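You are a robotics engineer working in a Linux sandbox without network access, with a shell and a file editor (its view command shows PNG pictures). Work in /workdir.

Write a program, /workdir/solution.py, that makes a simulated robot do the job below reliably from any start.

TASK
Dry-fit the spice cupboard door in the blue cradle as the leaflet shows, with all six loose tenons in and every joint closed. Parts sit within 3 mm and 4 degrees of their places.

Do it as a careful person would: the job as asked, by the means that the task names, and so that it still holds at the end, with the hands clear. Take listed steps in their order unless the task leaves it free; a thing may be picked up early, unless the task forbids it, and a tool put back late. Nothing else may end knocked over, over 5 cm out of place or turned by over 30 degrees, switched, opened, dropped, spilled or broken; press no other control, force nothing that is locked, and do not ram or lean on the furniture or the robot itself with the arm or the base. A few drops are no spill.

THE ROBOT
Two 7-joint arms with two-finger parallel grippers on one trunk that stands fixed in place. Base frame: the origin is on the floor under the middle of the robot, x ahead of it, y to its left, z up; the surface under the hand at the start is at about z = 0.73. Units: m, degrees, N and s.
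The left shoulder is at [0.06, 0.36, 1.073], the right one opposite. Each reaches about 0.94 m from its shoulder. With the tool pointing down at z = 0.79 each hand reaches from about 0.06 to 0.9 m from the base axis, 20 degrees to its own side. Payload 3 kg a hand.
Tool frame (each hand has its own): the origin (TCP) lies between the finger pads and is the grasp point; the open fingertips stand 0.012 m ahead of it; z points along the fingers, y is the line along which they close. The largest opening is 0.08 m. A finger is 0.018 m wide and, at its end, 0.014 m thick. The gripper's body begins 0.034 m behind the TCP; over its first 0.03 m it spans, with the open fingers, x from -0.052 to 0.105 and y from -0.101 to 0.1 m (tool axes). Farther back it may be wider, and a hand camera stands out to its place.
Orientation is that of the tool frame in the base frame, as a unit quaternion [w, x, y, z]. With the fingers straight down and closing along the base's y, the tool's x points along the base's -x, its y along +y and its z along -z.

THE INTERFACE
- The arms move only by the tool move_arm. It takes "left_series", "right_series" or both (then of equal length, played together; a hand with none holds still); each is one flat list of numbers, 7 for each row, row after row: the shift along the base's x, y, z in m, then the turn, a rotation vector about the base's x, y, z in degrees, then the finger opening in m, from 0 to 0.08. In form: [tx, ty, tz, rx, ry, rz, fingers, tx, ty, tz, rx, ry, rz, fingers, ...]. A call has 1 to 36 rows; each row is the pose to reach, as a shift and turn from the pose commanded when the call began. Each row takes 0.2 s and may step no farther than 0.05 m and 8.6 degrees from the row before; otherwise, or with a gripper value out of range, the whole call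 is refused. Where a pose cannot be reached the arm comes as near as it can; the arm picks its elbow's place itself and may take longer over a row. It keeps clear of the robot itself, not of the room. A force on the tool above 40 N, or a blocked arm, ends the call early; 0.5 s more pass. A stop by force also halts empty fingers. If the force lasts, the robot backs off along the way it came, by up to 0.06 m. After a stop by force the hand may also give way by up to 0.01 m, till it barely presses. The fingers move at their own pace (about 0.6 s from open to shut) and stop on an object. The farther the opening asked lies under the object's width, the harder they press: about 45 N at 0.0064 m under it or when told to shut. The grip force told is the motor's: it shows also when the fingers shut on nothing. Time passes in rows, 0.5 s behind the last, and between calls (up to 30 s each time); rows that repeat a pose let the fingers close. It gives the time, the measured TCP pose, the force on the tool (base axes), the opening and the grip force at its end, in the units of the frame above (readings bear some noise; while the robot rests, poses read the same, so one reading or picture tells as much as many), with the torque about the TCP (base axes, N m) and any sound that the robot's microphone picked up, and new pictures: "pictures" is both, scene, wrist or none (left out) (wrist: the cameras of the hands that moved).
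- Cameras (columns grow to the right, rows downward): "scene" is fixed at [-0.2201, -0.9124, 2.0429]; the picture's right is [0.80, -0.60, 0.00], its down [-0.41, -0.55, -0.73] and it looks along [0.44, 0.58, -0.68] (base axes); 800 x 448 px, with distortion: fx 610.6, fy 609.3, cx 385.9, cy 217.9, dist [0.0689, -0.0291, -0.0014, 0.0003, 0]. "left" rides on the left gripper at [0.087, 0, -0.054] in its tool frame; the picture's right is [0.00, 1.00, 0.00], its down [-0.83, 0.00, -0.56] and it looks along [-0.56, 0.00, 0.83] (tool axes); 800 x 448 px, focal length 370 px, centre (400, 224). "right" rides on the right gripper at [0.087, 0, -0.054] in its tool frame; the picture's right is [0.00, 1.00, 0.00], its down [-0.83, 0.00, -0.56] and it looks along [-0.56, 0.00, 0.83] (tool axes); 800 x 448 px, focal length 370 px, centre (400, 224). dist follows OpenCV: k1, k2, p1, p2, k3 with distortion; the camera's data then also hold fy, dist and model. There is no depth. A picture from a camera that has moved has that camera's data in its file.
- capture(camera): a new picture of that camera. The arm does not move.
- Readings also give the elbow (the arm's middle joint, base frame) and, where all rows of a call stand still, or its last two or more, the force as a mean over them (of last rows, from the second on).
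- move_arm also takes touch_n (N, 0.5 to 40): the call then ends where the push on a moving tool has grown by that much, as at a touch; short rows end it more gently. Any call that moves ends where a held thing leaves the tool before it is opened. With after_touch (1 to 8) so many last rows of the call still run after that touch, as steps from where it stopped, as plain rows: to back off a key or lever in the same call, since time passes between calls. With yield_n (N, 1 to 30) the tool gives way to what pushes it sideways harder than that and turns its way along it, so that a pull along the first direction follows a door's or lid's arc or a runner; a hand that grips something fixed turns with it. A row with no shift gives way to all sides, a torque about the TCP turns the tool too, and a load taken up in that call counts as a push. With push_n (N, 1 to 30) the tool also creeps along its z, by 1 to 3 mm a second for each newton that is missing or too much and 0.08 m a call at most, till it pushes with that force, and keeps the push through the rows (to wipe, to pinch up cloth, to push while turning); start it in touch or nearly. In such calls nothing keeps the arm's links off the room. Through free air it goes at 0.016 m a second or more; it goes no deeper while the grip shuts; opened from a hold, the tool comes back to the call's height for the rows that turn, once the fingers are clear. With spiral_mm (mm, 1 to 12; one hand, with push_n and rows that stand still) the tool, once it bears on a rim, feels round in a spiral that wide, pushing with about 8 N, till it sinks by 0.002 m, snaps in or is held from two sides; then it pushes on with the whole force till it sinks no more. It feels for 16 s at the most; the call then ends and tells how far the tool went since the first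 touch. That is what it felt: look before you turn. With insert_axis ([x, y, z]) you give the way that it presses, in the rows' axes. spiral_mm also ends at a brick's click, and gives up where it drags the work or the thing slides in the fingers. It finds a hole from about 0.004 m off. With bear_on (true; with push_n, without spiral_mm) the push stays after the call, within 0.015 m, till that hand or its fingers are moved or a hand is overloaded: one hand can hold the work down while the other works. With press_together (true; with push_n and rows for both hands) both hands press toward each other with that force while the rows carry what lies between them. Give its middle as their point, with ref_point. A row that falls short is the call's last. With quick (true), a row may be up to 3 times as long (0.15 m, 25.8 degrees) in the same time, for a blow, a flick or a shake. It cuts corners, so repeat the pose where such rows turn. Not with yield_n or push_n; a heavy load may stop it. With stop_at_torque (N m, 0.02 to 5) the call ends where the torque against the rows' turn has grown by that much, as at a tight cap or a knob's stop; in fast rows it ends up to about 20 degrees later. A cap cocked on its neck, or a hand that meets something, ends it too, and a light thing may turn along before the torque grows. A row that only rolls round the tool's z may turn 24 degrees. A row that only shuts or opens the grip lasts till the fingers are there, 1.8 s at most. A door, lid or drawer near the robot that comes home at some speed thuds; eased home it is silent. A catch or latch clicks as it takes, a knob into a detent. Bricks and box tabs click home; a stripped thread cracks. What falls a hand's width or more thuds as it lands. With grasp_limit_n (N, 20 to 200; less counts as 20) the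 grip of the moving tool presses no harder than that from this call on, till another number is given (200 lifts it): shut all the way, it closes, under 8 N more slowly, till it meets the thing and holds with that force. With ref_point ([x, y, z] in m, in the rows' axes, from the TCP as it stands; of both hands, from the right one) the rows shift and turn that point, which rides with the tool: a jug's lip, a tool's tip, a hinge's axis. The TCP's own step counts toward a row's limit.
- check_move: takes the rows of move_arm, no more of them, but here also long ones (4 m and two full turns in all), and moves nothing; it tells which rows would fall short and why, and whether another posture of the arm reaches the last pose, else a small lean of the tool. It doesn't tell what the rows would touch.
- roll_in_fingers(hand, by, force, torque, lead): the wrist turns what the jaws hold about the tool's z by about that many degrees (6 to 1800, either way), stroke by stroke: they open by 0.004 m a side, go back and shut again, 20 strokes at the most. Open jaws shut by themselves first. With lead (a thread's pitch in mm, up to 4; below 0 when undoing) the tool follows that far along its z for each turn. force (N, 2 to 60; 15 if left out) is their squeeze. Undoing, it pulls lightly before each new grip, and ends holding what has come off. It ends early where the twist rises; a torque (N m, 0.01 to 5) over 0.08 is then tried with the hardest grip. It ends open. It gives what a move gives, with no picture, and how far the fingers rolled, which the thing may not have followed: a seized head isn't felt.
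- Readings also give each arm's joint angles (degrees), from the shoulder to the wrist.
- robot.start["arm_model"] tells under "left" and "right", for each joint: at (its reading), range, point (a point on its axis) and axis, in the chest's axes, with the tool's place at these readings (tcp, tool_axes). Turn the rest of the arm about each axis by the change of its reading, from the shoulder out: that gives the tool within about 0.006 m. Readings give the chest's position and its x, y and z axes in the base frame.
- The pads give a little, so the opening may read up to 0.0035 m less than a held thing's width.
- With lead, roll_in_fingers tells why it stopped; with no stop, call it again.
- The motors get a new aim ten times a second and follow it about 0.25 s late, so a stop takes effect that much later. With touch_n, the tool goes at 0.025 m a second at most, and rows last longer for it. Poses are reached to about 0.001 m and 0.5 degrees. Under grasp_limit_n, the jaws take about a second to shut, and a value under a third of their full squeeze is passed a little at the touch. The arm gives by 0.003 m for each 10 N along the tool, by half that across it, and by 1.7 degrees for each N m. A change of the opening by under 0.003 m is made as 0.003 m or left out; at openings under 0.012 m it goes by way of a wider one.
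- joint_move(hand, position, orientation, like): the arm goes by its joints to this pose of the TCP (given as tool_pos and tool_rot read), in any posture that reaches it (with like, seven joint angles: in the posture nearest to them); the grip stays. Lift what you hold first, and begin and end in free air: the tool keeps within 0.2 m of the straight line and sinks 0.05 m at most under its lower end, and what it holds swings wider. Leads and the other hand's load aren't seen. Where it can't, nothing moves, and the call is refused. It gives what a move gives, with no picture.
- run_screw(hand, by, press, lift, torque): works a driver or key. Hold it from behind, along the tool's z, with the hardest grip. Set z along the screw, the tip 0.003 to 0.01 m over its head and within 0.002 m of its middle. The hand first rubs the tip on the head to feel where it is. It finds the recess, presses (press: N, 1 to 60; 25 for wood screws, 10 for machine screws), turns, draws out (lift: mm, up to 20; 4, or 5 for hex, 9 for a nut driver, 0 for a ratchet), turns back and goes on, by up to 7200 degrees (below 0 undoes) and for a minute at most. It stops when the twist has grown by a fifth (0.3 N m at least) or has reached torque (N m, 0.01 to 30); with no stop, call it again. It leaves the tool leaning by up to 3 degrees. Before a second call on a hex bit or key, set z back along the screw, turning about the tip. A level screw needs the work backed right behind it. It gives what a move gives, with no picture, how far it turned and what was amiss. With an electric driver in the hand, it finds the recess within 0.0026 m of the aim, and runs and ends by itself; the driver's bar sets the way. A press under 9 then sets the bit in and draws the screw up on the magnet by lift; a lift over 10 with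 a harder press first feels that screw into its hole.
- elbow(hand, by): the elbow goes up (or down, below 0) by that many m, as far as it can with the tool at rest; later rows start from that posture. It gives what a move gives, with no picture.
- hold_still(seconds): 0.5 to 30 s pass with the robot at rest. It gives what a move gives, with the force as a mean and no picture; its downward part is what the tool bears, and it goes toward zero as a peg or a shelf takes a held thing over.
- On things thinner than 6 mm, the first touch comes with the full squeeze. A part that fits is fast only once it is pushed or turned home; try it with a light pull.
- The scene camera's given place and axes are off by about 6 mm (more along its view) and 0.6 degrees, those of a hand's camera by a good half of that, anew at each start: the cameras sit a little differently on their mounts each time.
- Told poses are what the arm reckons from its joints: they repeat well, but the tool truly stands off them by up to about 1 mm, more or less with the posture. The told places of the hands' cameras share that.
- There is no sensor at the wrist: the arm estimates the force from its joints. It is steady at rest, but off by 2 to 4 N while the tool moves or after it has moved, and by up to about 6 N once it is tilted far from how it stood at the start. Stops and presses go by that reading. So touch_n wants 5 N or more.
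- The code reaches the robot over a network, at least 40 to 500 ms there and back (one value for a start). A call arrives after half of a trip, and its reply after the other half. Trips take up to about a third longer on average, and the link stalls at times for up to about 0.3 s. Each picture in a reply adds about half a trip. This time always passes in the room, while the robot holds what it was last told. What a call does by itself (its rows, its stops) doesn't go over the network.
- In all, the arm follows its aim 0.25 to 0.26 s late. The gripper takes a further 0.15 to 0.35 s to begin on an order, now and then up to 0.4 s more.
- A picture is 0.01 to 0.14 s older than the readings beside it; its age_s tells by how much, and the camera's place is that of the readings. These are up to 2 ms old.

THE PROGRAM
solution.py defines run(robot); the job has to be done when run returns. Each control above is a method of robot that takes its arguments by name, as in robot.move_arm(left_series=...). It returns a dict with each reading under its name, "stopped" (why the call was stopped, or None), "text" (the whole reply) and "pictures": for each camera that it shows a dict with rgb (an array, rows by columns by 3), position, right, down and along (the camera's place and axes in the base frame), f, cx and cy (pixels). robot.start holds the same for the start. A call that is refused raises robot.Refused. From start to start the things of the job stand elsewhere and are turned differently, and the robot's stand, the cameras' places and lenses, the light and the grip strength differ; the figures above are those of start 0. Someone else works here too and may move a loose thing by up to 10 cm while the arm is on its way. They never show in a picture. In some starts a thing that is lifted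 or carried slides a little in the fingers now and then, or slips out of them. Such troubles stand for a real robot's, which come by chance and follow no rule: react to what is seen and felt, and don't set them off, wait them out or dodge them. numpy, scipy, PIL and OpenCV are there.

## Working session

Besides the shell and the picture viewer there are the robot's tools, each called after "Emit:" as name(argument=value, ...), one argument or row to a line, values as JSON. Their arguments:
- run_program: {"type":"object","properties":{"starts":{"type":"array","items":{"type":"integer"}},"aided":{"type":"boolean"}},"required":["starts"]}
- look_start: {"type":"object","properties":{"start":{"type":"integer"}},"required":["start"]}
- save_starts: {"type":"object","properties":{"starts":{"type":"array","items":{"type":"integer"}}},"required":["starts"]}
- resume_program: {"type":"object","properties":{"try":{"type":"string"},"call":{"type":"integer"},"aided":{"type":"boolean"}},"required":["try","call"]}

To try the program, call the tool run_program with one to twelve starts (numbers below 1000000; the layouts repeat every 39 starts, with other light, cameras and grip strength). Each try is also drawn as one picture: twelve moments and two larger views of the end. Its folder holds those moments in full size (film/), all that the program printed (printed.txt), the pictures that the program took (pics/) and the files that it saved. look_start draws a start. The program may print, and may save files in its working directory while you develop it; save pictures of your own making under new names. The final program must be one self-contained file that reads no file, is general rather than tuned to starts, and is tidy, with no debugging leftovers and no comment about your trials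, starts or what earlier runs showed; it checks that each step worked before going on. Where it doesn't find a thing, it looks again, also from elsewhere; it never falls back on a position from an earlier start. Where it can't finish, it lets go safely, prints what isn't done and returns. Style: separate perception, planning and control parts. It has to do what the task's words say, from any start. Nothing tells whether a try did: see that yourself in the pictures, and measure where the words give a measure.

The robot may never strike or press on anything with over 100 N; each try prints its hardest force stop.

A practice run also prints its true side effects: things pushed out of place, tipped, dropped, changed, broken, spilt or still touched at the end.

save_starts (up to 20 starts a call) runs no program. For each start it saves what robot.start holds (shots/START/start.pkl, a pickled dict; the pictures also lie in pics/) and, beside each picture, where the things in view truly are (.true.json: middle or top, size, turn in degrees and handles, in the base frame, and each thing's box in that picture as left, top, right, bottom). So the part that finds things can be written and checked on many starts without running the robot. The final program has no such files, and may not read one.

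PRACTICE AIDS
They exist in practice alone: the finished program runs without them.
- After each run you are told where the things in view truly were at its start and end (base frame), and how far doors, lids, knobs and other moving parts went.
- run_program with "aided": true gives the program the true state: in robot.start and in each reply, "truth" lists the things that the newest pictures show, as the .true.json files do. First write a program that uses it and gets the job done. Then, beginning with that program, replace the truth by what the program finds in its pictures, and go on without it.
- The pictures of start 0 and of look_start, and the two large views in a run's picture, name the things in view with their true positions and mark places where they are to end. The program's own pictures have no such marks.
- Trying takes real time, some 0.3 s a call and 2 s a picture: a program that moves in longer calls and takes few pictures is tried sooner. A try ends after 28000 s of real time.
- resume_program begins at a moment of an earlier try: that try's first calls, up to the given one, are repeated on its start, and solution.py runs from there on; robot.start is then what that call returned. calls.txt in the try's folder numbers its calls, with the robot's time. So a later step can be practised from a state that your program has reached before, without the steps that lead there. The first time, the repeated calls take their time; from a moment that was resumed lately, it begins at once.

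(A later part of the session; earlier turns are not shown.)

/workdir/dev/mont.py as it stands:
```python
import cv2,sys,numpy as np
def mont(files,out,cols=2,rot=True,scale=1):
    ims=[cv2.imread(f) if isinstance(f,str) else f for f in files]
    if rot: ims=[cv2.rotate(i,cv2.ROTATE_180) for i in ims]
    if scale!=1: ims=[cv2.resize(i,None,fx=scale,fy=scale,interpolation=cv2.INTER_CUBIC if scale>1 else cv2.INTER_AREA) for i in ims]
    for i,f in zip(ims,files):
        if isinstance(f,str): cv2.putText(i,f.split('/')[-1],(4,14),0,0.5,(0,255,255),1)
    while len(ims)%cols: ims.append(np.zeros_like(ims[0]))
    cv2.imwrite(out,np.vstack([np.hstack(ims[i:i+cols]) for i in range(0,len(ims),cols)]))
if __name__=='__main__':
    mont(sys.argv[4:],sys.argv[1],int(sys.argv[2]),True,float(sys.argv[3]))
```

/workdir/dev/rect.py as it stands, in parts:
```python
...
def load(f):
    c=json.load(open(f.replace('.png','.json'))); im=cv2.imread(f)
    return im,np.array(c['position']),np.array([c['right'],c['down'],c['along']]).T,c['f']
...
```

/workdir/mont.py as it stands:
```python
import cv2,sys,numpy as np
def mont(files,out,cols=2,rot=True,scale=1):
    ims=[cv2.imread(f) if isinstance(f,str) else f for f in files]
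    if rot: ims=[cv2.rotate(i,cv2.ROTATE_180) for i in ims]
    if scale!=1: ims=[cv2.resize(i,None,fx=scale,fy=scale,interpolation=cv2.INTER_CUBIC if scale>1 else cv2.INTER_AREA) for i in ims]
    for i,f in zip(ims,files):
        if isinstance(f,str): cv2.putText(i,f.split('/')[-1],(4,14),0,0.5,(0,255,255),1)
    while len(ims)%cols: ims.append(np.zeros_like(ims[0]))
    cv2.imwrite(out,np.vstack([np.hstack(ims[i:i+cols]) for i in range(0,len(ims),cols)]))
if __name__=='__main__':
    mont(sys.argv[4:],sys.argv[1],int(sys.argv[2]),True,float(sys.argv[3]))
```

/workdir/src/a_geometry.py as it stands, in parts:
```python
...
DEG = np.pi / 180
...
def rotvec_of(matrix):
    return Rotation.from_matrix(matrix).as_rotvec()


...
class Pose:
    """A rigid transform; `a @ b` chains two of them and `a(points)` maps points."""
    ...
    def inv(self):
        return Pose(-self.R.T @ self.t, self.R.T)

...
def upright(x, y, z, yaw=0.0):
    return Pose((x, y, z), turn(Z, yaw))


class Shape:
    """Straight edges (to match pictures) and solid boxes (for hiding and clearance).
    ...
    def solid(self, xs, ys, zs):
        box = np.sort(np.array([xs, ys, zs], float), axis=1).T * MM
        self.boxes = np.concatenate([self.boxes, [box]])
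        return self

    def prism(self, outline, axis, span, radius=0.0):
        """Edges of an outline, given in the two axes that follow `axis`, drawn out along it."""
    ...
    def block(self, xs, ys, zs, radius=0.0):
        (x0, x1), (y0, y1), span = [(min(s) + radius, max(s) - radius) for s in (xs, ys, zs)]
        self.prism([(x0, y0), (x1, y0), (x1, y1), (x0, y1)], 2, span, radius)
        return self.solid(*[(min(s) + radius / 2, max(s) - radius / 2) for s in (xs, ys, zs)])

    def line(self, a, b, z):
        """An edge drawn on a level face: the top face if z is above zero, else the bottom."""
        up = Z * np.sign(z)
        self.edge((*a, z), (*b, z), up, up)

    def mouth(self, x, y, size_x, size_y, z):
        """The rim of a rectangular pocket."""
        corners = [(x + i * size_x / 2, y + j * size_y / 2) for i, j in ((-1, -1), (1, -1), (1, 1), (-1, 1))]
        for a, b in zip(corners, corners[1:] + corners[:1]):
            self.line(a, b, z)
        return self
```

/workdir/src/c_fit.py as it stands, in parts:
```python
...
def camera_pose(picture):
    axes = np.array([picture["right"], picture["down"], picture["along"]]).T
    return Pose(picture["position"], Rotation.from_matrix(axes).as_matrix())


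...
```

```bash
cd /workdir; python3 -c "
import pickle,numpy as np
s=pickle.load(open('shots/19/start.pkl','rb'))
for k,v in s.items():
    if k not in('pictures',): print(k,':',v if k!='text' else v)
print({k:{a:(b if a!='rgb' else b.shape) for a,b in v.items()} for k,v in s['pictures'].items()})
"; cat shots/19/pics/000_scene.true.json | head -c 5000
```

```text
stopped : None
text : clock: 0.0
left_tool_pos: [0.5736, 0.1139, 1.0364]
left_tool_rot: [-0.001, -0.001, 1.0, 0.0]
left_contact_force: [0.0, 0.0, 0.0]
left_torque: [0.0, 0.0, 0.0]
left_finger_gap: 0.08
left_finger_force: 0.0
left_joint angles: [20.6, 5.7, 5.1, 116.6, -0.6, 57.8, 26.1]
left_elbow: [0.163, 0.3131, 1.3791]
right_tool_pos: [0.571, -0.3553, 1.0083]
right_tool_rot: [0.0, 0.0, 1.0, 0.0]
right_contact_force: [0.0, 0.0, 0.0]
right_torque: [0.0, 0.0, 0.0]
right_finger_gap: 0.08
right_finger_force: 0.1
right_joint angles: [0.8, -1.9, -0.3, 130.7, 0.0, 51.2, 0.6]
right_elbow: [0.1321, -0.3591, 1.3921]
chest position: [-0.0, -0.0001, 1.0731]
chest axes: [[1.0, 0.0004, 0.0], [-0.0004, 1.0, 0.0], [0.0, 0.0, 1.0]]
clock : 0.0
left_tool_pos : [0.5736, 0.1139, 1.0364]
left_tool_rot : [-0.001, -0.001, 1.0, 0.0]
left_contact_force : [0.0, 0.0, 0.0]
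left_torque : [0.0, 0.0, 0.0]
left_finger_gap : 0.08
left_finger_force : 0.0
left_joint angles : [20.6, 5.7, 5.1, 116.6, -0.6, 57.8, 26.1]
left_elbow : [0.163, 0.3131, 1.3791]
right_tool_pos : [0.571, -0.3553, 1.0083]
right_tool_rot : [0.0, 0.0, 1.0, 0.0]
right_contact_force : [0.0, 0.0, 0.0]
right_torque : [0.0, 0.0, 0.0]
right_finger_gap : 0.08
right_finger_force : 0.1
right_joint angles : [0.8, -1.9, -0.3, 130.7, 0.0, 51.2, 0.6]
right_elbow : [0.1321, -0.3591, 1.3921]
chest position : [-0.0, -0.0001, 1.0731]
chest axes : [[1.0, 0.0004, 0.0], [-0.0004, 1.0, 0.0], [0.0, 0.0, 1.0]]
arm_model : {'left': {'at': [20.61, 5.73, 5.13, 116.62, -0.57, 57.79, 26.08], 'range': [[-164.0, 164.0], [-99.0, 99.0], [-164.0, 164.0], [6.0, 174.0], [-164.0, 164.0], [-33.0, 179.0], [-209.0, 119.0]], 'point': [[0.06, 0.36, 0.0], [0.06, 0.36, 0.0], [0.0896, 0.3489, 0.3144], [0.1635, 0.3132, 0.3062], [0.4951, 0.1522, 0.1706], [0.4951, 0.1522, 0.1706], [0.5739, 0.1136, 0.0634]], 'axis': [[0.0, 0.0, -1.0], [0.352, 0.936, 0.0], [-0.0935, 0.0352, -0.995], [0.4339, 0.9009, -0.0089], [-0.7592, 0.3709, 0.5347], [0.4387, 0.8986, -0.0005], [0.002, -0.0004, 1.0]], 'slides': [False, False, False, False, False, False, False], 'tcp': [0.5737, 0.1137, -0.0366], 'tool_axes': [[-1.0, -0.0011, 0.002], [-0.0011, 1.0, 0.0004], [-0.002, 0.0004, -1.0]]}, 'right': {'at': [0.84, -1.91, -0.33, 130.72, -0.03, 51.17, 0.59], 'range': [[-164.0, 164.0], [-99.0, 99.0], [-164.0, 164.0], [6.0, 174.0], [-164.0, 164.0], [-33.0, 179.0], [-209.0, 119.0]], 'point': [[0.06, -0.36, 0.0], [0.06, -0.36, 0.0], [0.0494, -0.3602, 0.3158], [0.1319, -0.3594, 0.3186], [0.4828, -0.3563, 0.1422], [0.4828, -0.3563, 0.1422], [0.5709, -0.3555, 0.0353]], 'axis': [[0.0, 0.0, 1.0], [-0.0146, 0.9999, 0.0], [-0.0334, -0.0005, 0.9994], [-0.0089, 1.0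, 0.0002], [0.7793, 0.007, -0.6266], [-0.0092, 1.0, -0.0002], [0.0006, -0.0002, -1.0]], 'slides': [False, False, False, False, False, False, False], 'tcp': [0.5709, -0.3555, -0.0647], 'tool_axes': [[-1.0, 0.001, -0.0005], [0.001, 1.0, -0.0002], [0.0006, -0.0002, -1.0]]}}
{'scene': {'position': array([0.0312, 0.6859, 1.3712]), 'right': array([-0.7342, -0.6789,  0.    ]), 'down': array([-0.3438,  0.3718, -0.8623]), 'along': array([ 0.5854, -0.6331, -0.5064]), 'f': 610.6, 'cx': 385.9, 'cy': 217.9, 'fy': 609.3, 'dist': array([ 0.0689, -0.0291, -0.0014,  0.0003,  0.    ]), 'model': 'radial', 'age_s': 0.12, 'rgb': (448, 800, 3)}, 'right': {'position': array([ 0.4848, -0.3549,  1.0618]), 'right': array([0.0011, 1.    , 0.001 ]), 'down': array([ 0.8261, -0.0015,  0.5635]), 'along': array([ 5.635e-01,  2.000e-04, -8.261e-01]), 'f': 369.9, 'cx': 400.0, 'cy': 224.0, 'age_s': 0.047, 'rgb': (448, 800, 3)}, 'left': {'position': array([0.4871, 0.1131, 1.0897]), 'right': array([-0.0011,  1.    ,  0.0018]), 'down': array([ 8.277e-01, -1.000e-04,  5.612e-01]), 'along': array([ 0.5611,  0.0022, -0.8277]), 'f': 369.9, 'cx': 400.0, 'cy': 224.0, 'age_s': 0.043, 'rgb': (448, 800, 3)}}
{"time_s": 0.0, "things": [{"name": "grooved stile", "centre": [0.445, 0.01, 0.765], "size": [0.33, 0.02, 0.045], "yaw": -90.0, "tilt": 0, "foot_top_z": [0.743, 0.788], "box": [421, 234, 546, 356]}, {"name": "grooved stile", "centre": [0.515, 0.01, 0.765], "size": [0.33, 0.02, 0.045], "yaw": -90.0, "tilt": 180, "foot_top_z": [0.743, 0.788], "box": [389, 220, 511, 308]}, {"name": "end rail", "centre": [0.437, 0.222, 0.801], "size": [0.048, 0.02, 0.125], "yaw": -118.0, "tilt": 0, "foot_top_z": [0.739, 0.864], "box": [383, 296, 422, 384]}, {"name": "twin groove rail", "centre": [0.556, 0.371, 0.801], "size": [0.048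, 0.02, 0.125], "yaw": 130.0, "tilt": 0, "foot_top_z": [0.739, 0.864], "box": [239, 309, 274, 406]}, {"name": "end rail", "centre": [0.51, 0.204, 0.801], "size": [0.048, 0.02, 0.125], "yaw": -177.0, "tilt": 0, "foot_top_z": [0.739, 0.864], "box": [354, 267, 389, 354]}, {"name": "painted door panel", "centre": [0.622, -0.28, 0.812], "size": [0.104, 0.006, 0.138], "yaw": -90.0, "tilt": 2, "foot_top_z": [0.743, 0.881], "box": [479, 130, 516, 198]}, {"name": "painted door panel", "centre": [0.682, -0.28, 0.812], "size": [0.104, 0.006, 0.138], "yaw": -90.0, "tilt": 2, "foot_top_z": [0.743, 0.881], "box": [454, 123, 491, 189]}, {"name": "loose tenon", "centre": [0.455, -0.235, 0.763], "size": [0.022, 0.008, 0.04], "yaw": -90.0, "tilt": 0, "foot_top_z": [0.743, 0.783], "box": [552, 215, 563, 233]}, {"name": "loose tenon", "centre": [0.455, -0.282, 0.763], "size": [0.022, 0.008, 0.04], "yaw": -90.0, "tilt": 0, "foot_top_z": [0.743, 0.783], "box": [564, 206, 575, 223]}, {"name": "loose tenon", "centre": [0.455, -0.329, 0.763], "size": [0.022, 0.008, 0.04], "yaw": -90.0, "tilt": 0, "foot_top_z": [0.743, 0.783], "box": [576, 197, 587, 214]}, {"name": "loose tenon", "centre": [0.51, -0.235, 0.763], "size": [0.022, 0.008, 0.04], "yaw": -90.0, "tilt": 0, "foot_top_z": [0.743, 0.783], "box": [526, 206, 536, 223]}, {"name": "loose tenon", "centre": [0.51, -0.282, 0.763], "size": [0.022, 0.008, 0.04], "yaw": -90.0, "tilt": 0, "foot_top_z": [0.743, 0.783], "box": [539, 197, 549, 214]}, {"name": "loose tenon", "centre": [0.51, -0.329, 0.763], "size": [0.022, 0.008, 0.04], "yaw": -90.0, "tilt": 0, "foot_top_z": [0.743, 0.783], "box": [551, 189, 561, 205]}, {"name": "cross screwdriver", "centre": [0.83, -0.301, 0.831], "size": [0.032, 0.028, 0.19], "yaw": -90.0, "tilt": 1, "foot_top_z": [0.736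, 0.926], "box": [417, 94, 431, 144]}, {"name": "door cradle", "centre": [0.635, 0.01, 0.757], "size": [0.37, 0.1, 0.036], "yaw": -90.0, "tilt": 0, "foot_top_z": [0.739, 0.775], "box": [301, 200, 479, 317]}, {"name": "electric cross screwdriver", "centre": [0.829, -0.217, 0.889], "size": [0.042, 0.042, 0.134], "yaw": -90.0, "tilt": 0, "foot_top_z": [0.822, 0.956], "box": [387, 102, 412, 148]}]}
```

View /workdir/start0/pics/000_scene.png

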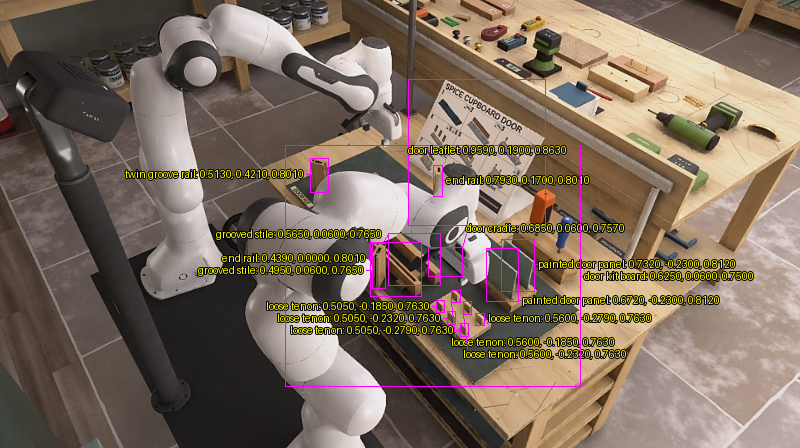

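```bash
cd /workdir; ls v runs/009_start19 runs/009_start19/* | head -80; cat all.txt | head -30
```

```text
runs/009_start19/calls.txt
runs/009_start19/explore.pkl
runs/009_start19/film.png
runs/009_start19/printed.txt
runs/009_start19/solution.py

runs/009_start19:
calls.txt
explore.pkl
film
film.png
pics
printed.txt
solution.py

runs/009_start19/film:
00_142s.png
01_151s.png
02_169s.png
03_180s.png
04_201s.png
05_213s.png
06_240s.png
07_255s.png
08_285s.png
09_302s.png
10_336s.png
11_352s.png

runs/009_start19/pics:
215_right.json
215_right.png
229_right.json
229_right.png
243_right.json
243_right.png
257_right.json
257_right.png
271_right.json
271_right.png
282_left.json
282_left.png
297_left.json
297_left.png
299_left.json
299_left.png
301_left.json
301_left.png

v:
a.png
b.png
c.png
h0.png
h1.png
h2.png
h3.png
sc0.png
sc1.png
sc2.png
sc3.png
START 0 [0.6158, 0.2576, 1.0217] [0.466, -0.2414, 0.9981] [-0.0002, 0.0, 1.0729] [-0.2201 -0.9124  2.0429]
    grooved stile [0.495, 0.06, 0.765] [0.33, 0.02, 0.045] -90.0 0
    grooved stile [0.565, 0.06, 0.765] [0.33, 0.02, 0.045] -90.0 180
    end rail [0.439, 0.0, 0.801] [0.048, 0.02, 0.125] -150.0 0
    twin groove rail [0.513, 0.421, 0.801] [0.048, 0.02, 0.125] -59.0 0
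    end rail [0.793, 0.17, 0.801] [0.048, 0.02, 0.125] 50.0 0
    painted door panel [0.672, -0.23, 0.812] [0.104, 0.006, 0.138] -90.0 2
    painted door panel [0.732, -0.23, 0.812] [0.104, 0.006, 0.138] -90.0 2
    door cradle [0.685, 0.06, 0.757] [0.37, 0.1, 0.036] -90.0 0
    door kit board [0.625, 0.06, 0.75] [0.92, 0.38, 0.041] -90.0 0
    door leaflet [0.959, 0.19, 0.863] [0.42, 0.193, 0.265] -88.0 0
START 1 [0.5855, 0.2266, 1.0072] [0.5642, -0.2504, 1.0249] [-0.0, -0.0002, 1.073] [0.1094 0.7058 1.4266]
    grooved stile [0.545, 0.06, 0.765] [0.33, 0.02, 0.045] -90.0 0
    grooved stile [0.615, 0.06, 0.765] [0.33, 0.02, 0.045] -90.0 180
    end rail [0.805, 0.325, 0.801] [0.048, 0.02, 0.125] 63.0 0
    twin groove rail [0.813, 0.192, 0.801] [0.048, 0.02, 0.125] -82.0 0
    end rail [0.501, 0.093, 0.801] [0.048, 0.02, 0.125] -59.0 0
    painted door panel [0.722, -0.23, 0.812] [0.104, 0.006, 0.138] -90.0 2
    painted door panel [0.782, -0.23, 0.812] [0.104, 0.006, 0.138] -90.0 2
    door kit board [0.675, 0.06, 0.75] [0.92, 0.38, 0.041] -90.0 0
    door cradle [0.735, 0.06, 0.757] [0.37, 0.1, 0.036] -90.0 0
    electric cross screwdriver [0.929, -0.167, 0.889] [0.042, 0.042, 0.134] -90.0 0
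START 2 [0.5019, 0.1804, 1.0527] [0.5244, -0.2668, 1.0548] [0.0003, 0.0001, 1.0731] [ 0.0758 -1.0146  2.0686]
    grooved stile [0.545, 0.06, 0.765] [0.33, 0.02, 0.045] -90.0 0
    grooved stile [0.615, 0.06, 0.765] [0.33, 0.02, 0.045] -90.0 180
    end rail [0.686, 0.424, 0.801] [0.048, 0.02, 0.125] -158.0 0
    twin groove rail [0.795, 0.385, 0.801] [0.048, 0.02, 0.125] -144.0 0
    end rail [0.551, 0.406, 0.801] [0.048, 0.02, 0.125] 89.0 0
    painted door panel [0.722, -0.23, 0.812] [0.104, 0.006, 0.138] -90.0 2
    painted door panel [0.782, -0.23, 0.812] [0.104, 0.006, 0.138] -90.0 2
```

```bash
cd /workdir; ls runs/004_start0/pics/*.png runs/006_start19/pics/*.png runs/007_start19/pics/*.png | xargs -n1 | head -70; python3 mont.py v/a.png 2 1 runs/009_start19/pics/215_right.png runs/009_start19/pics/243_right.png runs/009_start19/pics/282_left.png runs/009_start19/pics/297_left.png runs/009_start19/pics/299_left.png runs/009_start19/pics/301_left.png
```

```text
runs/004_start0/pics/000_left.png
runs/004_start0/pics/000_right.png
runs/004_start0/pics/000_scene.png
runs/004_start0/pics/002_left.png
runs/004_start0/pics/003_left.png
runs/004_start0/pics/004_left.png
runs/004_start0/pics/007_left.png
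runs/004_start0/pics/008_left.png
runs/004_start0/pics/010_left.png
runs/004_start0/pics/011_left.png
runs/004_start0/pics/013_left.png
runs/004_start0/pics/014_left.png
runs/004_start0/pics/017_left.png
runs/004_start0/pics/018_left.png
runs/004_start0/pics/020_left.png
runs/004_start0/pics/023_right.png
runs/004_start0/pics/024_right.png
runs/004_start0/pics/025_right.png
runs/004_start0/pics/028_right.png
runs/004_start0/pics/029_right.png
runs/004_start0/pics/031_right.png
runs/006_start19/pics/000_left.png
runs/006_start19/pics/000_right.png
runs/006_start19/pics/000_scene.png
runs/006_start19/pics/005_left.png
runs/006_start19/pics/010_left.png
runs/006_start19/pics/012_left.png
runs/006_start19/pics/015_left.png
runs/006_start19/pics/029_left.png
runs/006_start19/pics/031_left.png
runs/006_start19/pics/036_right.png
runs/006_start19/pics/041_right.png
runs/006_start19/pics/046_right.png
runs/006_start19/pics/048_right.png
runs/006_start19/pics/067_right.png
runs/006_start19/pics/071_right.png
runs/006_start19/pics/076_right.png
runs/006_start19/pics/080_right.png
runs/006_start19/pics/085_right.png
runs/006_start19/pics/088_right.png
runs/006_start19/pics/107_right.png
runs/006_start19/pics/110_right.png
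runs/006_start19/pics/115_right.png
runs/006_start19/pics/119_right.png
runs/006_start19/pics/124_right.png
runs/006_start19/pics/126_right.png
runs/006_start19/pics/145_right.png
runs/006_start19/pics/148_right.png
runs/007_start19/pics/161_right.png
runs/007_start19/pics/170_right.png
runs/007_start19/pics/180_right.png
runs/007_start19/pics/186_left.png
runs/007_start19/pics/190_left.png
runs/007_start19/pics/195_left.png
runs/007_start19/pics/208_left.png
runs/007_start19/pics/212_left.png
runs/007_start19/pics/217_left.png
runs/007_start19/pics/221_left.png
runs/007_start19/pics/234_left.png
runs/007_start19/pics/239_left.png
runs/007_start19/pics/243_left.png
runs/007_start19/pics/248_left.png
runs/007_start19/pics/261_left.png
```

View /workdir/v/a.png

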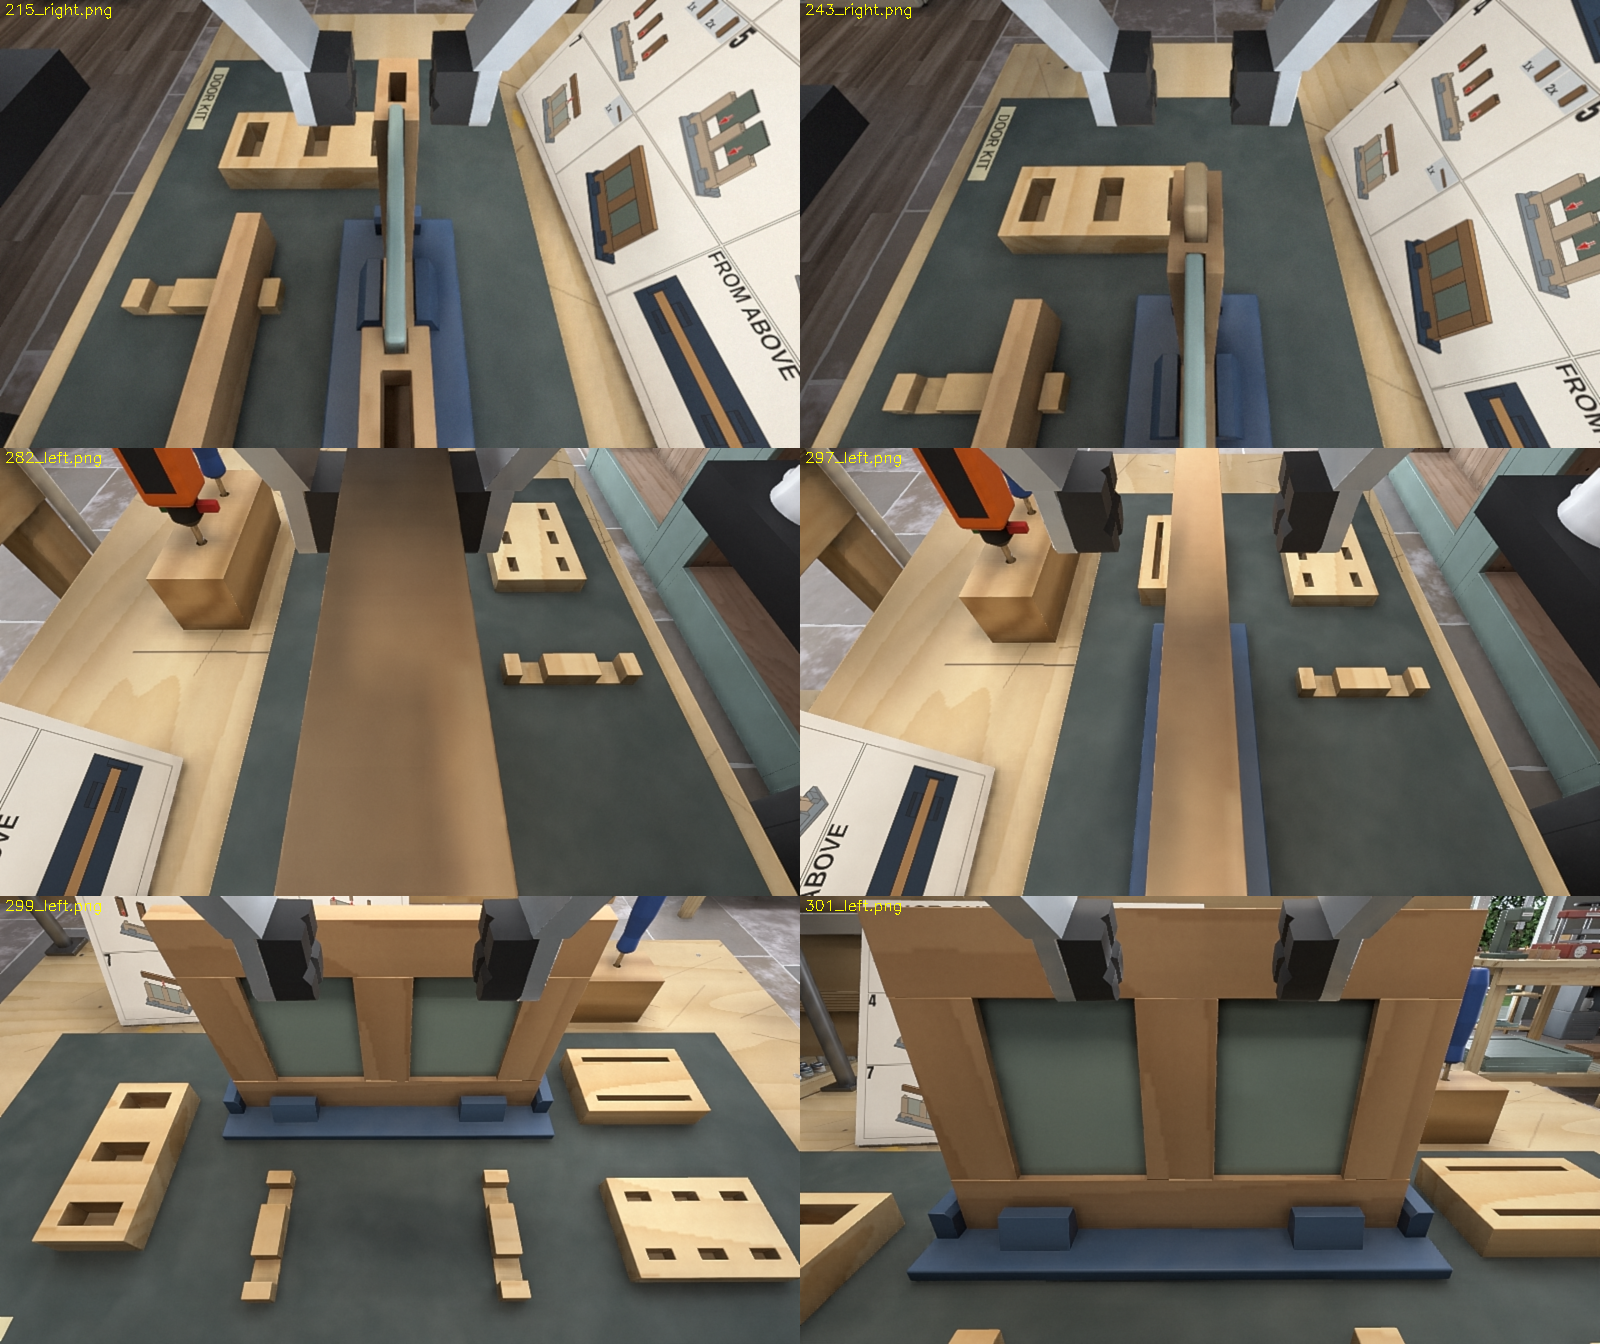

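```bash
cd /workdir; cat > /tmp/n.py <<'E'
import pickle,numpy as np
exec(open('/workdir/src/a_geometry.py').read()); exec(open('/workdir/src/c_fit.py').read())
np.set_printoptions(precision=2,suppress=True,linewidth=150)
for runs in (['004_start0'],['006_start19','007_start19','009_start19']):
  M={'left':[],'right':[]}
  for r in runs:
    for o in pickle.load(open(f'/workdir/runs/{r}/explore.pkl','rb')):
        for h,p in o['pictures'].items():
            if h+'_tool_pos' not in o: continue
            q=o[h+'_tool_rot']; T=Pose(o[h+'_tool_pos'],Rotation.from_quat([*q[1:],q[0]]).as_matrix())
            m=T.inv@camera_pose(p); M[h].append(np.r_[m.t*1000,rotvec_of(m.R)/DEG])
  for h,m in M.items():
    if m: print(runs[0],h,len(m),np.mean(m,0),np.std(m,0))
M={'left':[],'right':[]}
for s in range(39):
    o=pickle.load(open(f'/workdir/shots/{s}/start.pkl','rb'))
    for h in M:
        q=o[h+'_tool_rot']; T=Pose(o[h+'_tool_pos'],Rotation.from_quat([*q[1:],q[0]]).as_matrix())
        m=T.inv@camera_pose(o['pictures'][h]); M[h].append(np.r_[m.t*1000,rotvec_of(m.R)/DEG])
for h,m in M.items(): print(h,np.mean(m,0),np.std(m,0))
o=pickle.load(open('/workdir/runs/004_start0/explore.pkl','rb'))[3]
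print(o['text']); print([k for k in o])
E
python3 /tmp/n.py; cat runs/009_start19/printed.txt | head -40 | cut -c1-260
```

```text
004_start0 left 12 [ 86.56  -0.47 -52.94 -26.85 -26.8   87.04] [0.47 0.19 0.16 0.06 0.05 0.04]
004_start0 right 6 [ 86.37  -0.11 -53.6  -26.85 -26.84  87.05] [0.24 0.32 0.2  0.05 0.06 0.06]
left [ 86.73   0.01 -53.04 -26.78 -26.79  87.08] [0.45 0.32 0.4  0.06 0.07 0.07]
right [ 86.59  -0.01 -53.56 -26.79 -26.79  87.08] [0.33 0.25 0.18 0.06 0.07 0.08]
clock: 10.8
left_tool_pos: [0.6313, 0.1901, 0.9124]
left_tool_rot: [-0.001, 0.0, 1.0, 0.002]
left_contact_force: [0.4, 1.5, -0.9]
left_torque: [-0.18, 0.02, -0.12]
left_finger_gap: 0.0801
left_finger_force: 0.0
left_joint angles: [10.3, 19.9, 6.5, 116.8, -3.4, 43.5, 18.9]
left_elbow: [0.2401, 0.318, 1.3419]
right_tool_pos: [0.4661, -0.2419, 0.9982]
right_tool_rot: [0.0, 0.0, 1.0, 0.0]
right_contact_force: [0.9, 0.9, 0.1]
right_torque: [0.09, 0.09, 0.06]
right_finger_gap: 0.0801
right_finger_force: 0.1
right_joint angles: [8.8, -15.9, 7.5, 147.6, 2.7, 48.2, 14.1]
right_elbow: [0.0499, -0.3511, 1.3989]
left joints allow a turn about the tool's z of: [260.0, -110.0]
chest position: [-0.0001, 0.0, 1.0729]
chest axes: [[1.0, -0.0001, 0.0], [0.0001, 1.0, 0.0], [0.0, 0.0, 1.0]]
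['stopped', 'text', 'clock', 'left_tool_pos', 'left_tool_rot', 'left_contact_force', 'left_torque', 'left_finger_gap', 'left_finger_force', 'left_joint angles', 'left_elbow', 'right_tool_pos', 'right_tool_rot', 'right_contact_force', 'right_torque', 'right_finger_gap', 'right_finger_force', 'right_joint angles', 'right_elbow', "left joints allow a turn about the tool's z of", 'chest position', 'chest axes', 'truth', 'pictures']
 914.7:[0.3, -0.1, 1.0] 910.5:[-0.3, -0.7, 1.1] 908.1:[-0.1, -0.2, 1.8] 908.0:[-1.1, 1.3, 8.3] 908.1:[-2.5, 2.7, 14.7] 908.0:[-2.6, 2.4, 20.6]
 914.8:[-0.5, 0.1, 1.1] 910.4:[-0.5, -0.1, 0.4] 908.2:[-0.5, -0.2, 0.7] 908.2:[-1.7, 1.3, 8.1] 908.0:[-3.0, 2.9, 15.6] 908.0:[-4.9, 4.5, 22.8]
 914.7:[1.0, -0.1, 0.0] 910.4:[0.3, 0.0, -0.9] 908.5:[-0.6, -1.5, 1.7] 908.4:[-1.1, -0.5, 7.7] 908.4:[-3.1, 1.0, 15.6] 908.3:[-3.5, 1.6, 23.2]
 1045.0:[1.0, 0.4, -0.3] 920.4:[0.1, 0.9, 0.7] 917.3:[-1.3, -0.6, 4.6]
     T end rail [0.636, 0.152, 0.858] -91.0 0 [0.796, 0.921]
     T twin groove rail [0.636, 0.012, 0.858] 91.0 0 [0.796, 0.921]
     T end rail [0.636, -0.129, 0.858] 90.0 0 [0.796, 0.921]
     T painted door panel [0.635, 0.082, 0.857] -90.0 0 [0.788, 0.926]
 1044.7:[0.8, 0.4, 0.6] 920.0:[-0.6, 0.1, -0.3] 917.2:[-0.3, 0.1, 4.0]
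     T end rail [0.636, 0.152, 0.858] -91.0 0 [0.796, 0.921]
     T twin groove rail [0.636, 0.012, 0.858] 89.0 0 [0.796, 0.921]
     T end rail [0.636, -0.129, 0.858] 91.0 0 [0.796, 0.921]
     T painted door panel [0.635, 0.082, 0.857] -90.0 0 [0.788, 0.926]
     T painted door panel [0.635, -0.059, 0.857] -90.0 0 [0.788, 0.926]
 951.8:[-0.7, -0.5, 3.1] 942.3:[-1.3, 0.3, 17.7] 935.4:[-1.4, 0.1, 18.2]
     T loose tenon [0.636, 0.153, 0.92] -90.0 1 [0.9, 0.94]
 951.4:[-1.0, 0.3, 2.4] 939.2:[-0.9, 0.4, 16.3] 934.6:[-1.9, -0.4, 22.2]
     T loose tenon [0.636, 0.153, 0.92] -90.0 1 [0.9, 0.94]
     T loose tenon [0.636, 0.012, 0.92] -90.0 1 [0.9, 0.94]
 951.4:[-0.3, 0.7, 2.7] 937.7:[-1.0, 2.3, 13.7] 934.6:[-1.8, 1.8, 23.2]
     T loose tenon [0.636, 0.153, 0.92] -90.0 1 [0.9, 0.94]
     T loose tenon [0.636, 0.012, 0.92] -90.0 1 [0.9, 0.94]
     T loose tenon [0.636, -0.13, 0.92] -90.0 0 [0.9, 0.94]
     T grooved stile [0.635, 0.012, 0.971] -90.0 180 [0.948, 0.994]
 971.6:[1.1, 1.1, -0.5] 969.2:[0.3, 1.0, 0.7] 969.1:[0.0, 1.7, 6.2] 969.1:[-0.4, 2.1, 11.3] 968.8:[-0.2, 2.5, 15.9] 956.8:[1.2, -0.4, -0.5] 953.6:[1.1, -0.7, -1.0] 952.3:[0.8, 0.2, 2.6] 952.3:[0.2, 1.2, 9.0] 952.3:[-0.9, 2.3, 14.6] 952.4:[-1.4, 4.5, 20.2]
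     T grooved stile [0.636, 0.011, 0.943] -90.0 180 [0.921, 0.966]
     T grooved stile [0.636, 0.011, 0.943] -90.0 180 [0.921, 0.966]
     T end rail [0.636, 0.152, 0.858] -91.0 0 [0.796, 0.921]
     T twin groove rail [0.636, 0.012, 0.858] 89.0 0 [0.796, 0.921]
     T end rail [0.636, -0.13, 0.858] 91.0 0 [0.796, 0.921]
     T painted door panel [0.636, 0.082, 0.857] -90.0 0 [0.788, 0.926]
     T painted door panel [0.636, -0.06, 0.857] -90.0 0 [0.788, 0.926]
```

```bash
cd /workdir; cat > src/b_kit.py <<'E'


SIZES = {kind: np.array(size) * MM for kind, size in {
    "bottom stile": (330, 20, 45), "top stile": (330, 20, 45),
    "end rail": (48, 20, 125), "twin rail": (48, 20, 125),
    "tenon": (22, 8, 40), "panel": (104, 6, 138)}.items()}
RAILS = ("end rail", "twin rail")
JOINTS = (141, 0, -141)
MORTISE_LENGTH, MORTISE_WIDTH, GROOVE_WIDTH, GROOVE_DEPTH = 23.2, 8.6, 7.1, 8
BOARD_X, BOARD_Y, BOARD_THICKNESS = (-250, 130), (-460, 460), 9
TENON_POCKETS = list(itertools.product((-180, -125), (-245, -292, -339)))
PANEL_SLOTS = [(-10, -290), (50, -290)]
STILE_NOTCHES = (-190, -120)
RACK_FLOOR = 4


def kit_shape():
    """The board with the cradle and the racks that are fixed on it."""
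    kit = Shape().block((-50, 50), (-185, 185), (0, 12), 2)
    for end in (-1, 1):
        for side in (-1, 1):
            cheek = [(12, side * 10.7), (31, side * 10.7), (36, side * 13.4), (36, side * 24), (12, side * 32)]
            kit.prism(cheek, 1, (end * 80, end * 130)).solid((side * 10.7, side * 25), (end * 80, end * 130), (12, 33))
        stop = [(end * y, z) for y, z in ((166.4, 12), (166.4, 31.4), (170.3, 36), (182.4, 36), (182.4, 12))]
        kit.prism(stop, 0, (-20, 20)).solid((-20, 20), (end * 166.4, end * 182.4), (12, 33))
        for xs in ((-215, -201), (-179, -131), (-109, -95)):
            kit.block(xs, (end * 98, end * 122), (0, 18))
    kit.block((-170, 10), (230, 310), (0, 32))
    for x in (-15, -80, -145):
        kit.mouth(x, 270, 22.8, 50.8, 32)
    kit.block((-28, 68), (-358, -222), (0, 28))
    for x, y in PANEL_SLOTS:
        kit.mouth(x, y, 8, 108, 28)
    kit.block((-200, -105), (-364, -220), (0, 20))
    for x, y in TENON_POCKETS:
        kit.mouth(x, y, 10.4, 24.4, 20)
    kit.mouth(np.mean(BOARD_X), 0, np.ptp(BOARD_X), np.ptp(BOARD_Y), 0.01)
    return kit.solid(BOARD_X, BOARD_Y, (-BOARD_THICKNESS, 0))


def stile_shape(groove_face):
    """A stile with its groove and mortises on top (1) or underneath (-1)."""
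    stile, z = Shape().block((-165, 165), (-10, 10), (-22.5, 22.5)), 22.5 * groove_face
    long, wide, groove = MORTISE_LENGTH / 2, MORTISE_WIDTH / 2, GROOVE_WIDTH / 2
    for side in (-1, 1):
        for joint in JOINTS:
            stile.line((joint - long, side * wide), (joint + long, side * wide), z)
        stile.line((side * (JOINTS[0] + long), -wide), (side * (JOINTS[0] + long), wide), z)
        for end in (-1, 1):
            stile.line((end * long, side * groove), (end * (JOINTS[0] - long), side * groove), z)
    return stile


def rail_shape(grooved):
    """A rail with a mortise in each end and a groove in the edges listed (1 for +x, -1 for -x)."""
    rail, outline, groove, floor = Shape(), [], GROOVE_WIDTH / 2, 24 - GROOVE_DEPTH
    for side in (1, -1):
        notch = [(24, -groove), (floor, -groove), (floor, groove), (24, groove)] if side in grooved else []
        outline += [(side * x, side * y) for x, y in [(24, -10), *notch, (24, 10)]]
        rail.solid((-24, 24), (side * groove, side * 10), (-62.5, 62.5))
        rail.mouth(0, 0, MORTISE_LENGTH, MORTISE_WIDTH, side * 62.5)
    rail.solid((-floor if -1 in grooved else -24, floor), (-10, 10), (-62.5, 62.5))
    return rail.prism(outline, 2, (-62.5, 62.5))


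SHAPES = {
    "kit": kit_shape(),
    "bottom stile": stile_shape(1), "top stile": stile_shape(-1),
    "end rail": rail_shape((1,)), "twin rail": rail_shape((1, -1)),
    "tenon": Shape().block((-11, 11), (-4, 4), (-20, 20), 2),
    "panel": Shape().block((-52, 52), (-3, 3), (-69, 69), 1.5)}


def standing(kind, x, y, floor, yaw=90.0):
    """The pose of a part that stands on a floor; millimetres."""
    return upright(x * MM, y * MM, floor * MM + SIZES[kind][2] / 2, yaw)
E
python3 - <<'E'
import json,numpy as np
for s in range(39):
    seen={}
    for c in ('scene','left','right'):
        for t in json.load(open(f'/workdir/shots/{s}/pics/000_{c}.true.json'))['things']: seen[(t['name'],tuple(t.get('centre',t.get('top',[]))))]=t
    T=list(seen.values()); cr=[t for t in T if t['name']=='door cradle']; bd=[t for t in T if t['name']=='door kit board']
    o=np.array(cr[0]['centre'][:2]) if cr else (np.array(bd[0]['centre'][:2])+[0.06,0] if bd else None)
    f=lambda t:'(%d,%d,%d|%d)'%(*np.round((np.array(t['centre'][:2])-o)*1000),round(t['centre'][2]*1000-739),t['yaw'])
    if o is None: print(s,'no kit',[t['name'] for t in T]); continue
    print(s,o,' '.join(t['name'][0].upper()+f(t) for t in T if 'rail' in t['name']),' '.join('S'+f(t) for t in T if 'stile' in t['name'] and t['tilt']<90 and abs(t['centre'][0]-o[0]+0.19)+abs(t['centre'][1]-o[1])>0.003),' '.join('L'+f(t) for t in T if 'leaflet' in t['name']))
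print(set(t['name'] for s in range(39) for t in json.load(open(f'/workdir/shots/{s}/pics/000_scene.true.json'))['things']))
E
df -h /workdir | tail -1; head -20 runs/009_start19/calls.txt | cut -c1-200
```

```text
0 [0.685 0.06 ] E(-246,-60,62|-150) T(-172,361,62|-59) E(108,110,62|50)  L(274,130,124|-88)
1 [0.735 0.06 ] E(70,265,62|63) T(78,132,62|-82) E(-234,33,62|-59)  
2 [0.735 0.06 ] E(-49,364,62|-158) T(60,325,62|-144) E(-184,346,62|89)  
3 [0.635 0.16 ] E(-72,358,62|-111) T(-223,239,62|130) E(112,99,62|-66)  
4 [0.735 0.11 ] E(18,351,62|-34) T(-189,225,62|103) E(57,248,62|-56)  
5 [ 0.785 -0.04 ] E(-207,299,62|148) T(37,254,62|140) E(-83,61,62|-97)  L(262,90,124|-86)
6 [0.685 0.06 ] E(-222,41,62|-14) T(-185,183,62|-144) E(-245,192,62|-77) S(-248,-172,22|92) L(266,185,124|-87)
7 [0.735 0.06 ] E(-227,326,62|-30) T(-77,108,62|-90) E(35,227,62|-115)  
8 no kit ['grooved stile', 'grooved stile', 'end rail', 'twin groove rail', 'end rail', 'painted door panel', 'painted door panel', 'loose tenon', 'loose tenon', 'loose tenon', 'loose tenon', 'loose tenon', 'loose tenon', 'cross screwdriver', 'electric cross screwdriver', 'door leaflet']
9 [0.685 0.06 ] E(39,310,62|52) T(-229,274,62|-74) E(-224,188,62|20) S(102,65,22|-96) 
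10 [0.685 0.11 ] E(-241,179,62|-175) T(13,324,62|-25) E(-109,216,62|-8) S(-248,-90,22|94) 
11 [ 0.735 -0.04 ] E(-173,70,62|135) T(-230,280,62|-21) E(76,212,62|0) S(-239,-95,22|-90) 
12 [0.735 0.01 ] E(-218,254,62|87) T(87,203,62|2) E(-10,337,62|8)  L(259,138,124|-91)
13 no kit ['grooved stile', 'grooved stile', 'end rail', 'twin groove rail', 'end rail', 'painted door panel', 'painted door panel', 'loose tenon', 'loose tenon', 'loose tenon', 'loose tenon', 'loose tenon', 'loose tenon', 'cross screwdriver', 'door leaflet', 'electric cross screwdriver']
14 [0.685 0.06 ] E(-1,357,62|-52) T(-198,278,62|-29) E(-241,146,62|-127)  
15 [0.735 0.01 ] E(52,332,62|101) T(-209,191,62|160) E(-229,257,62|-59) S(-190,-14,26|90) 
16 [0.735 0.06 ] E(-239,68,62|124) T(34,255,62|131) E(-240,250,62|103)  L(271,89,124|-94)
17 [0.735 0.16 ] E(-4,344,62|-61) T(-86,362,62|-9) E(-205,267,62|70)  
18 [0.735 0.01 ] E(90,167,62|179) T(117,108,62|-169) E(-44,349,62|17)  
19 [0.635 0.01 ] E(-198,212,62|-118) T(-79,361,62|130) E(-125,194,62|-177)  
20 no kit ['grooved stile', 'grooved stile', 'end rail', 'twin groove rail', 'end rail', 'painted door panel', 'painted door panel', 'loose tenon', 'loose tenon', 'loose tenon', 'loose tenon', 'loose tenon', 'loose tenon', 'cross screwdriver', 'electric cross screwdriver', 'way bar (green end pushed in: it drives in; red: o']
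21 [0.585 0.11 ] E(-34,348,62|81) T(106,77,62|-31) E(-248,206,62|-81)  
22 [0.685 0.16 ] E(-27,356,62|-159) T(-232,228,62|-103) E(88,100,62|132)  
23 [0.735 0.11 ] E(-225,271,62|-14) T(75,268,62|116) E(-34,351,62|-154) S(-230,72,22|89) 
24 [ 0.635 -0.04 ] E(58,287,62|57) T(111,115,62|-41) E(-225,248,62|-128)  L(260,129,124|-90)
25 [0.735 0.01 ] E(-220,305,62|23) T(105,120,62|-111) E(94,201,62|-159)  
26 [0.685 0.16 ] E(-108,338,62|-45) T(-205,285,62|-60) E(-143,204,62|160)  
27 [ 0.735 -0.04 ] E(37,303,62|54) T(-7,369,62|58) E(89,250,62|-178)  
28 no kit ['grooved stile', 'grooved stile', 'end rail', 'twin groove rail', 'end rail', 'painted door panel', 'painted door panel', 'loose tenon', 'loose tenon', 'loose tenon', 'loose tenon', 'loose tenon', 'loose tenon', 'cross screwdriver', 'door leaflet', 'electric cross screwdriver']
29 [0.735 0.11 ] E(-65,337,62|-98) T(-232,247,62|-110) E(108,159,62|-19)  
30 [0.685 0.16 ] E(-189,356,62|111) T(-64,358,62|-168) E(123,60,62|161)  
31 [0.735 0.11 ] E(40,260,62|-16) T(113,135,62|-109) E(-165,356,62|124)  
32 [0.535 0.16 ] E(31,259,62|-62) T(-240,75,62|130) E(-233,155,62|116)  
33 [0.735 0.06 ] E(81,230,62|101) T(-203,236,62|-54) E(9,363,62|43)  
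34 [ 0.785 -0.04 ] E(-104,199,62|0) T(-176,365,62|-49) E(-76,333,62|26)  
35 [0.685 0.11 ] E(54,222,62|-44) T(-201,252,62|166) E(-34,347,62|-74)  
36 [0.585 0.11 ] E(31,342,62|46) T(96,98,62|58) E(-125,362,62|-109)  
37 [0.685 0.11 ] E(-214,312,62|116) T(-164,205,62|6) E(7,365,62|-13)  
38 [0.735 0.11 ] E(53,295,62|-39) T(-176,362,62|118) E(-55,352,62|-90)  
{'end rail', 'door leaflet', 'grooved stile', 'cross screwdriver', 'door cradle', 'door kit board', 'electric cross screwdriver', 'way bar (green end pushed in: it drives in; red: o', 'twin groove rail', 'loose tenon', 'painted door panel'}
/dev/vda        252G  1.8G   80G   3% /
1 3.2 s move_arm
2 6.4 s move_arm
3 9.4 s move_arm
4 9.5 s capture
5 11.2 s move_arm
6 12.6 s move_arm
7 14.2 s move_arm
8 14.5 s capture
9 16.3 s move_arm
10 16.4 s capture
11 17.9 s move_arm
12 18.0 s capture
13 19.5 s move_arm
14 20.5 s move_arm
15 21.5 s move_arm
16 22.6 s move_arm
17 23.6 s move_arm
18 24.6 s move_arm
19 25.6 s move_arm
20 26.8 s move_arm
```

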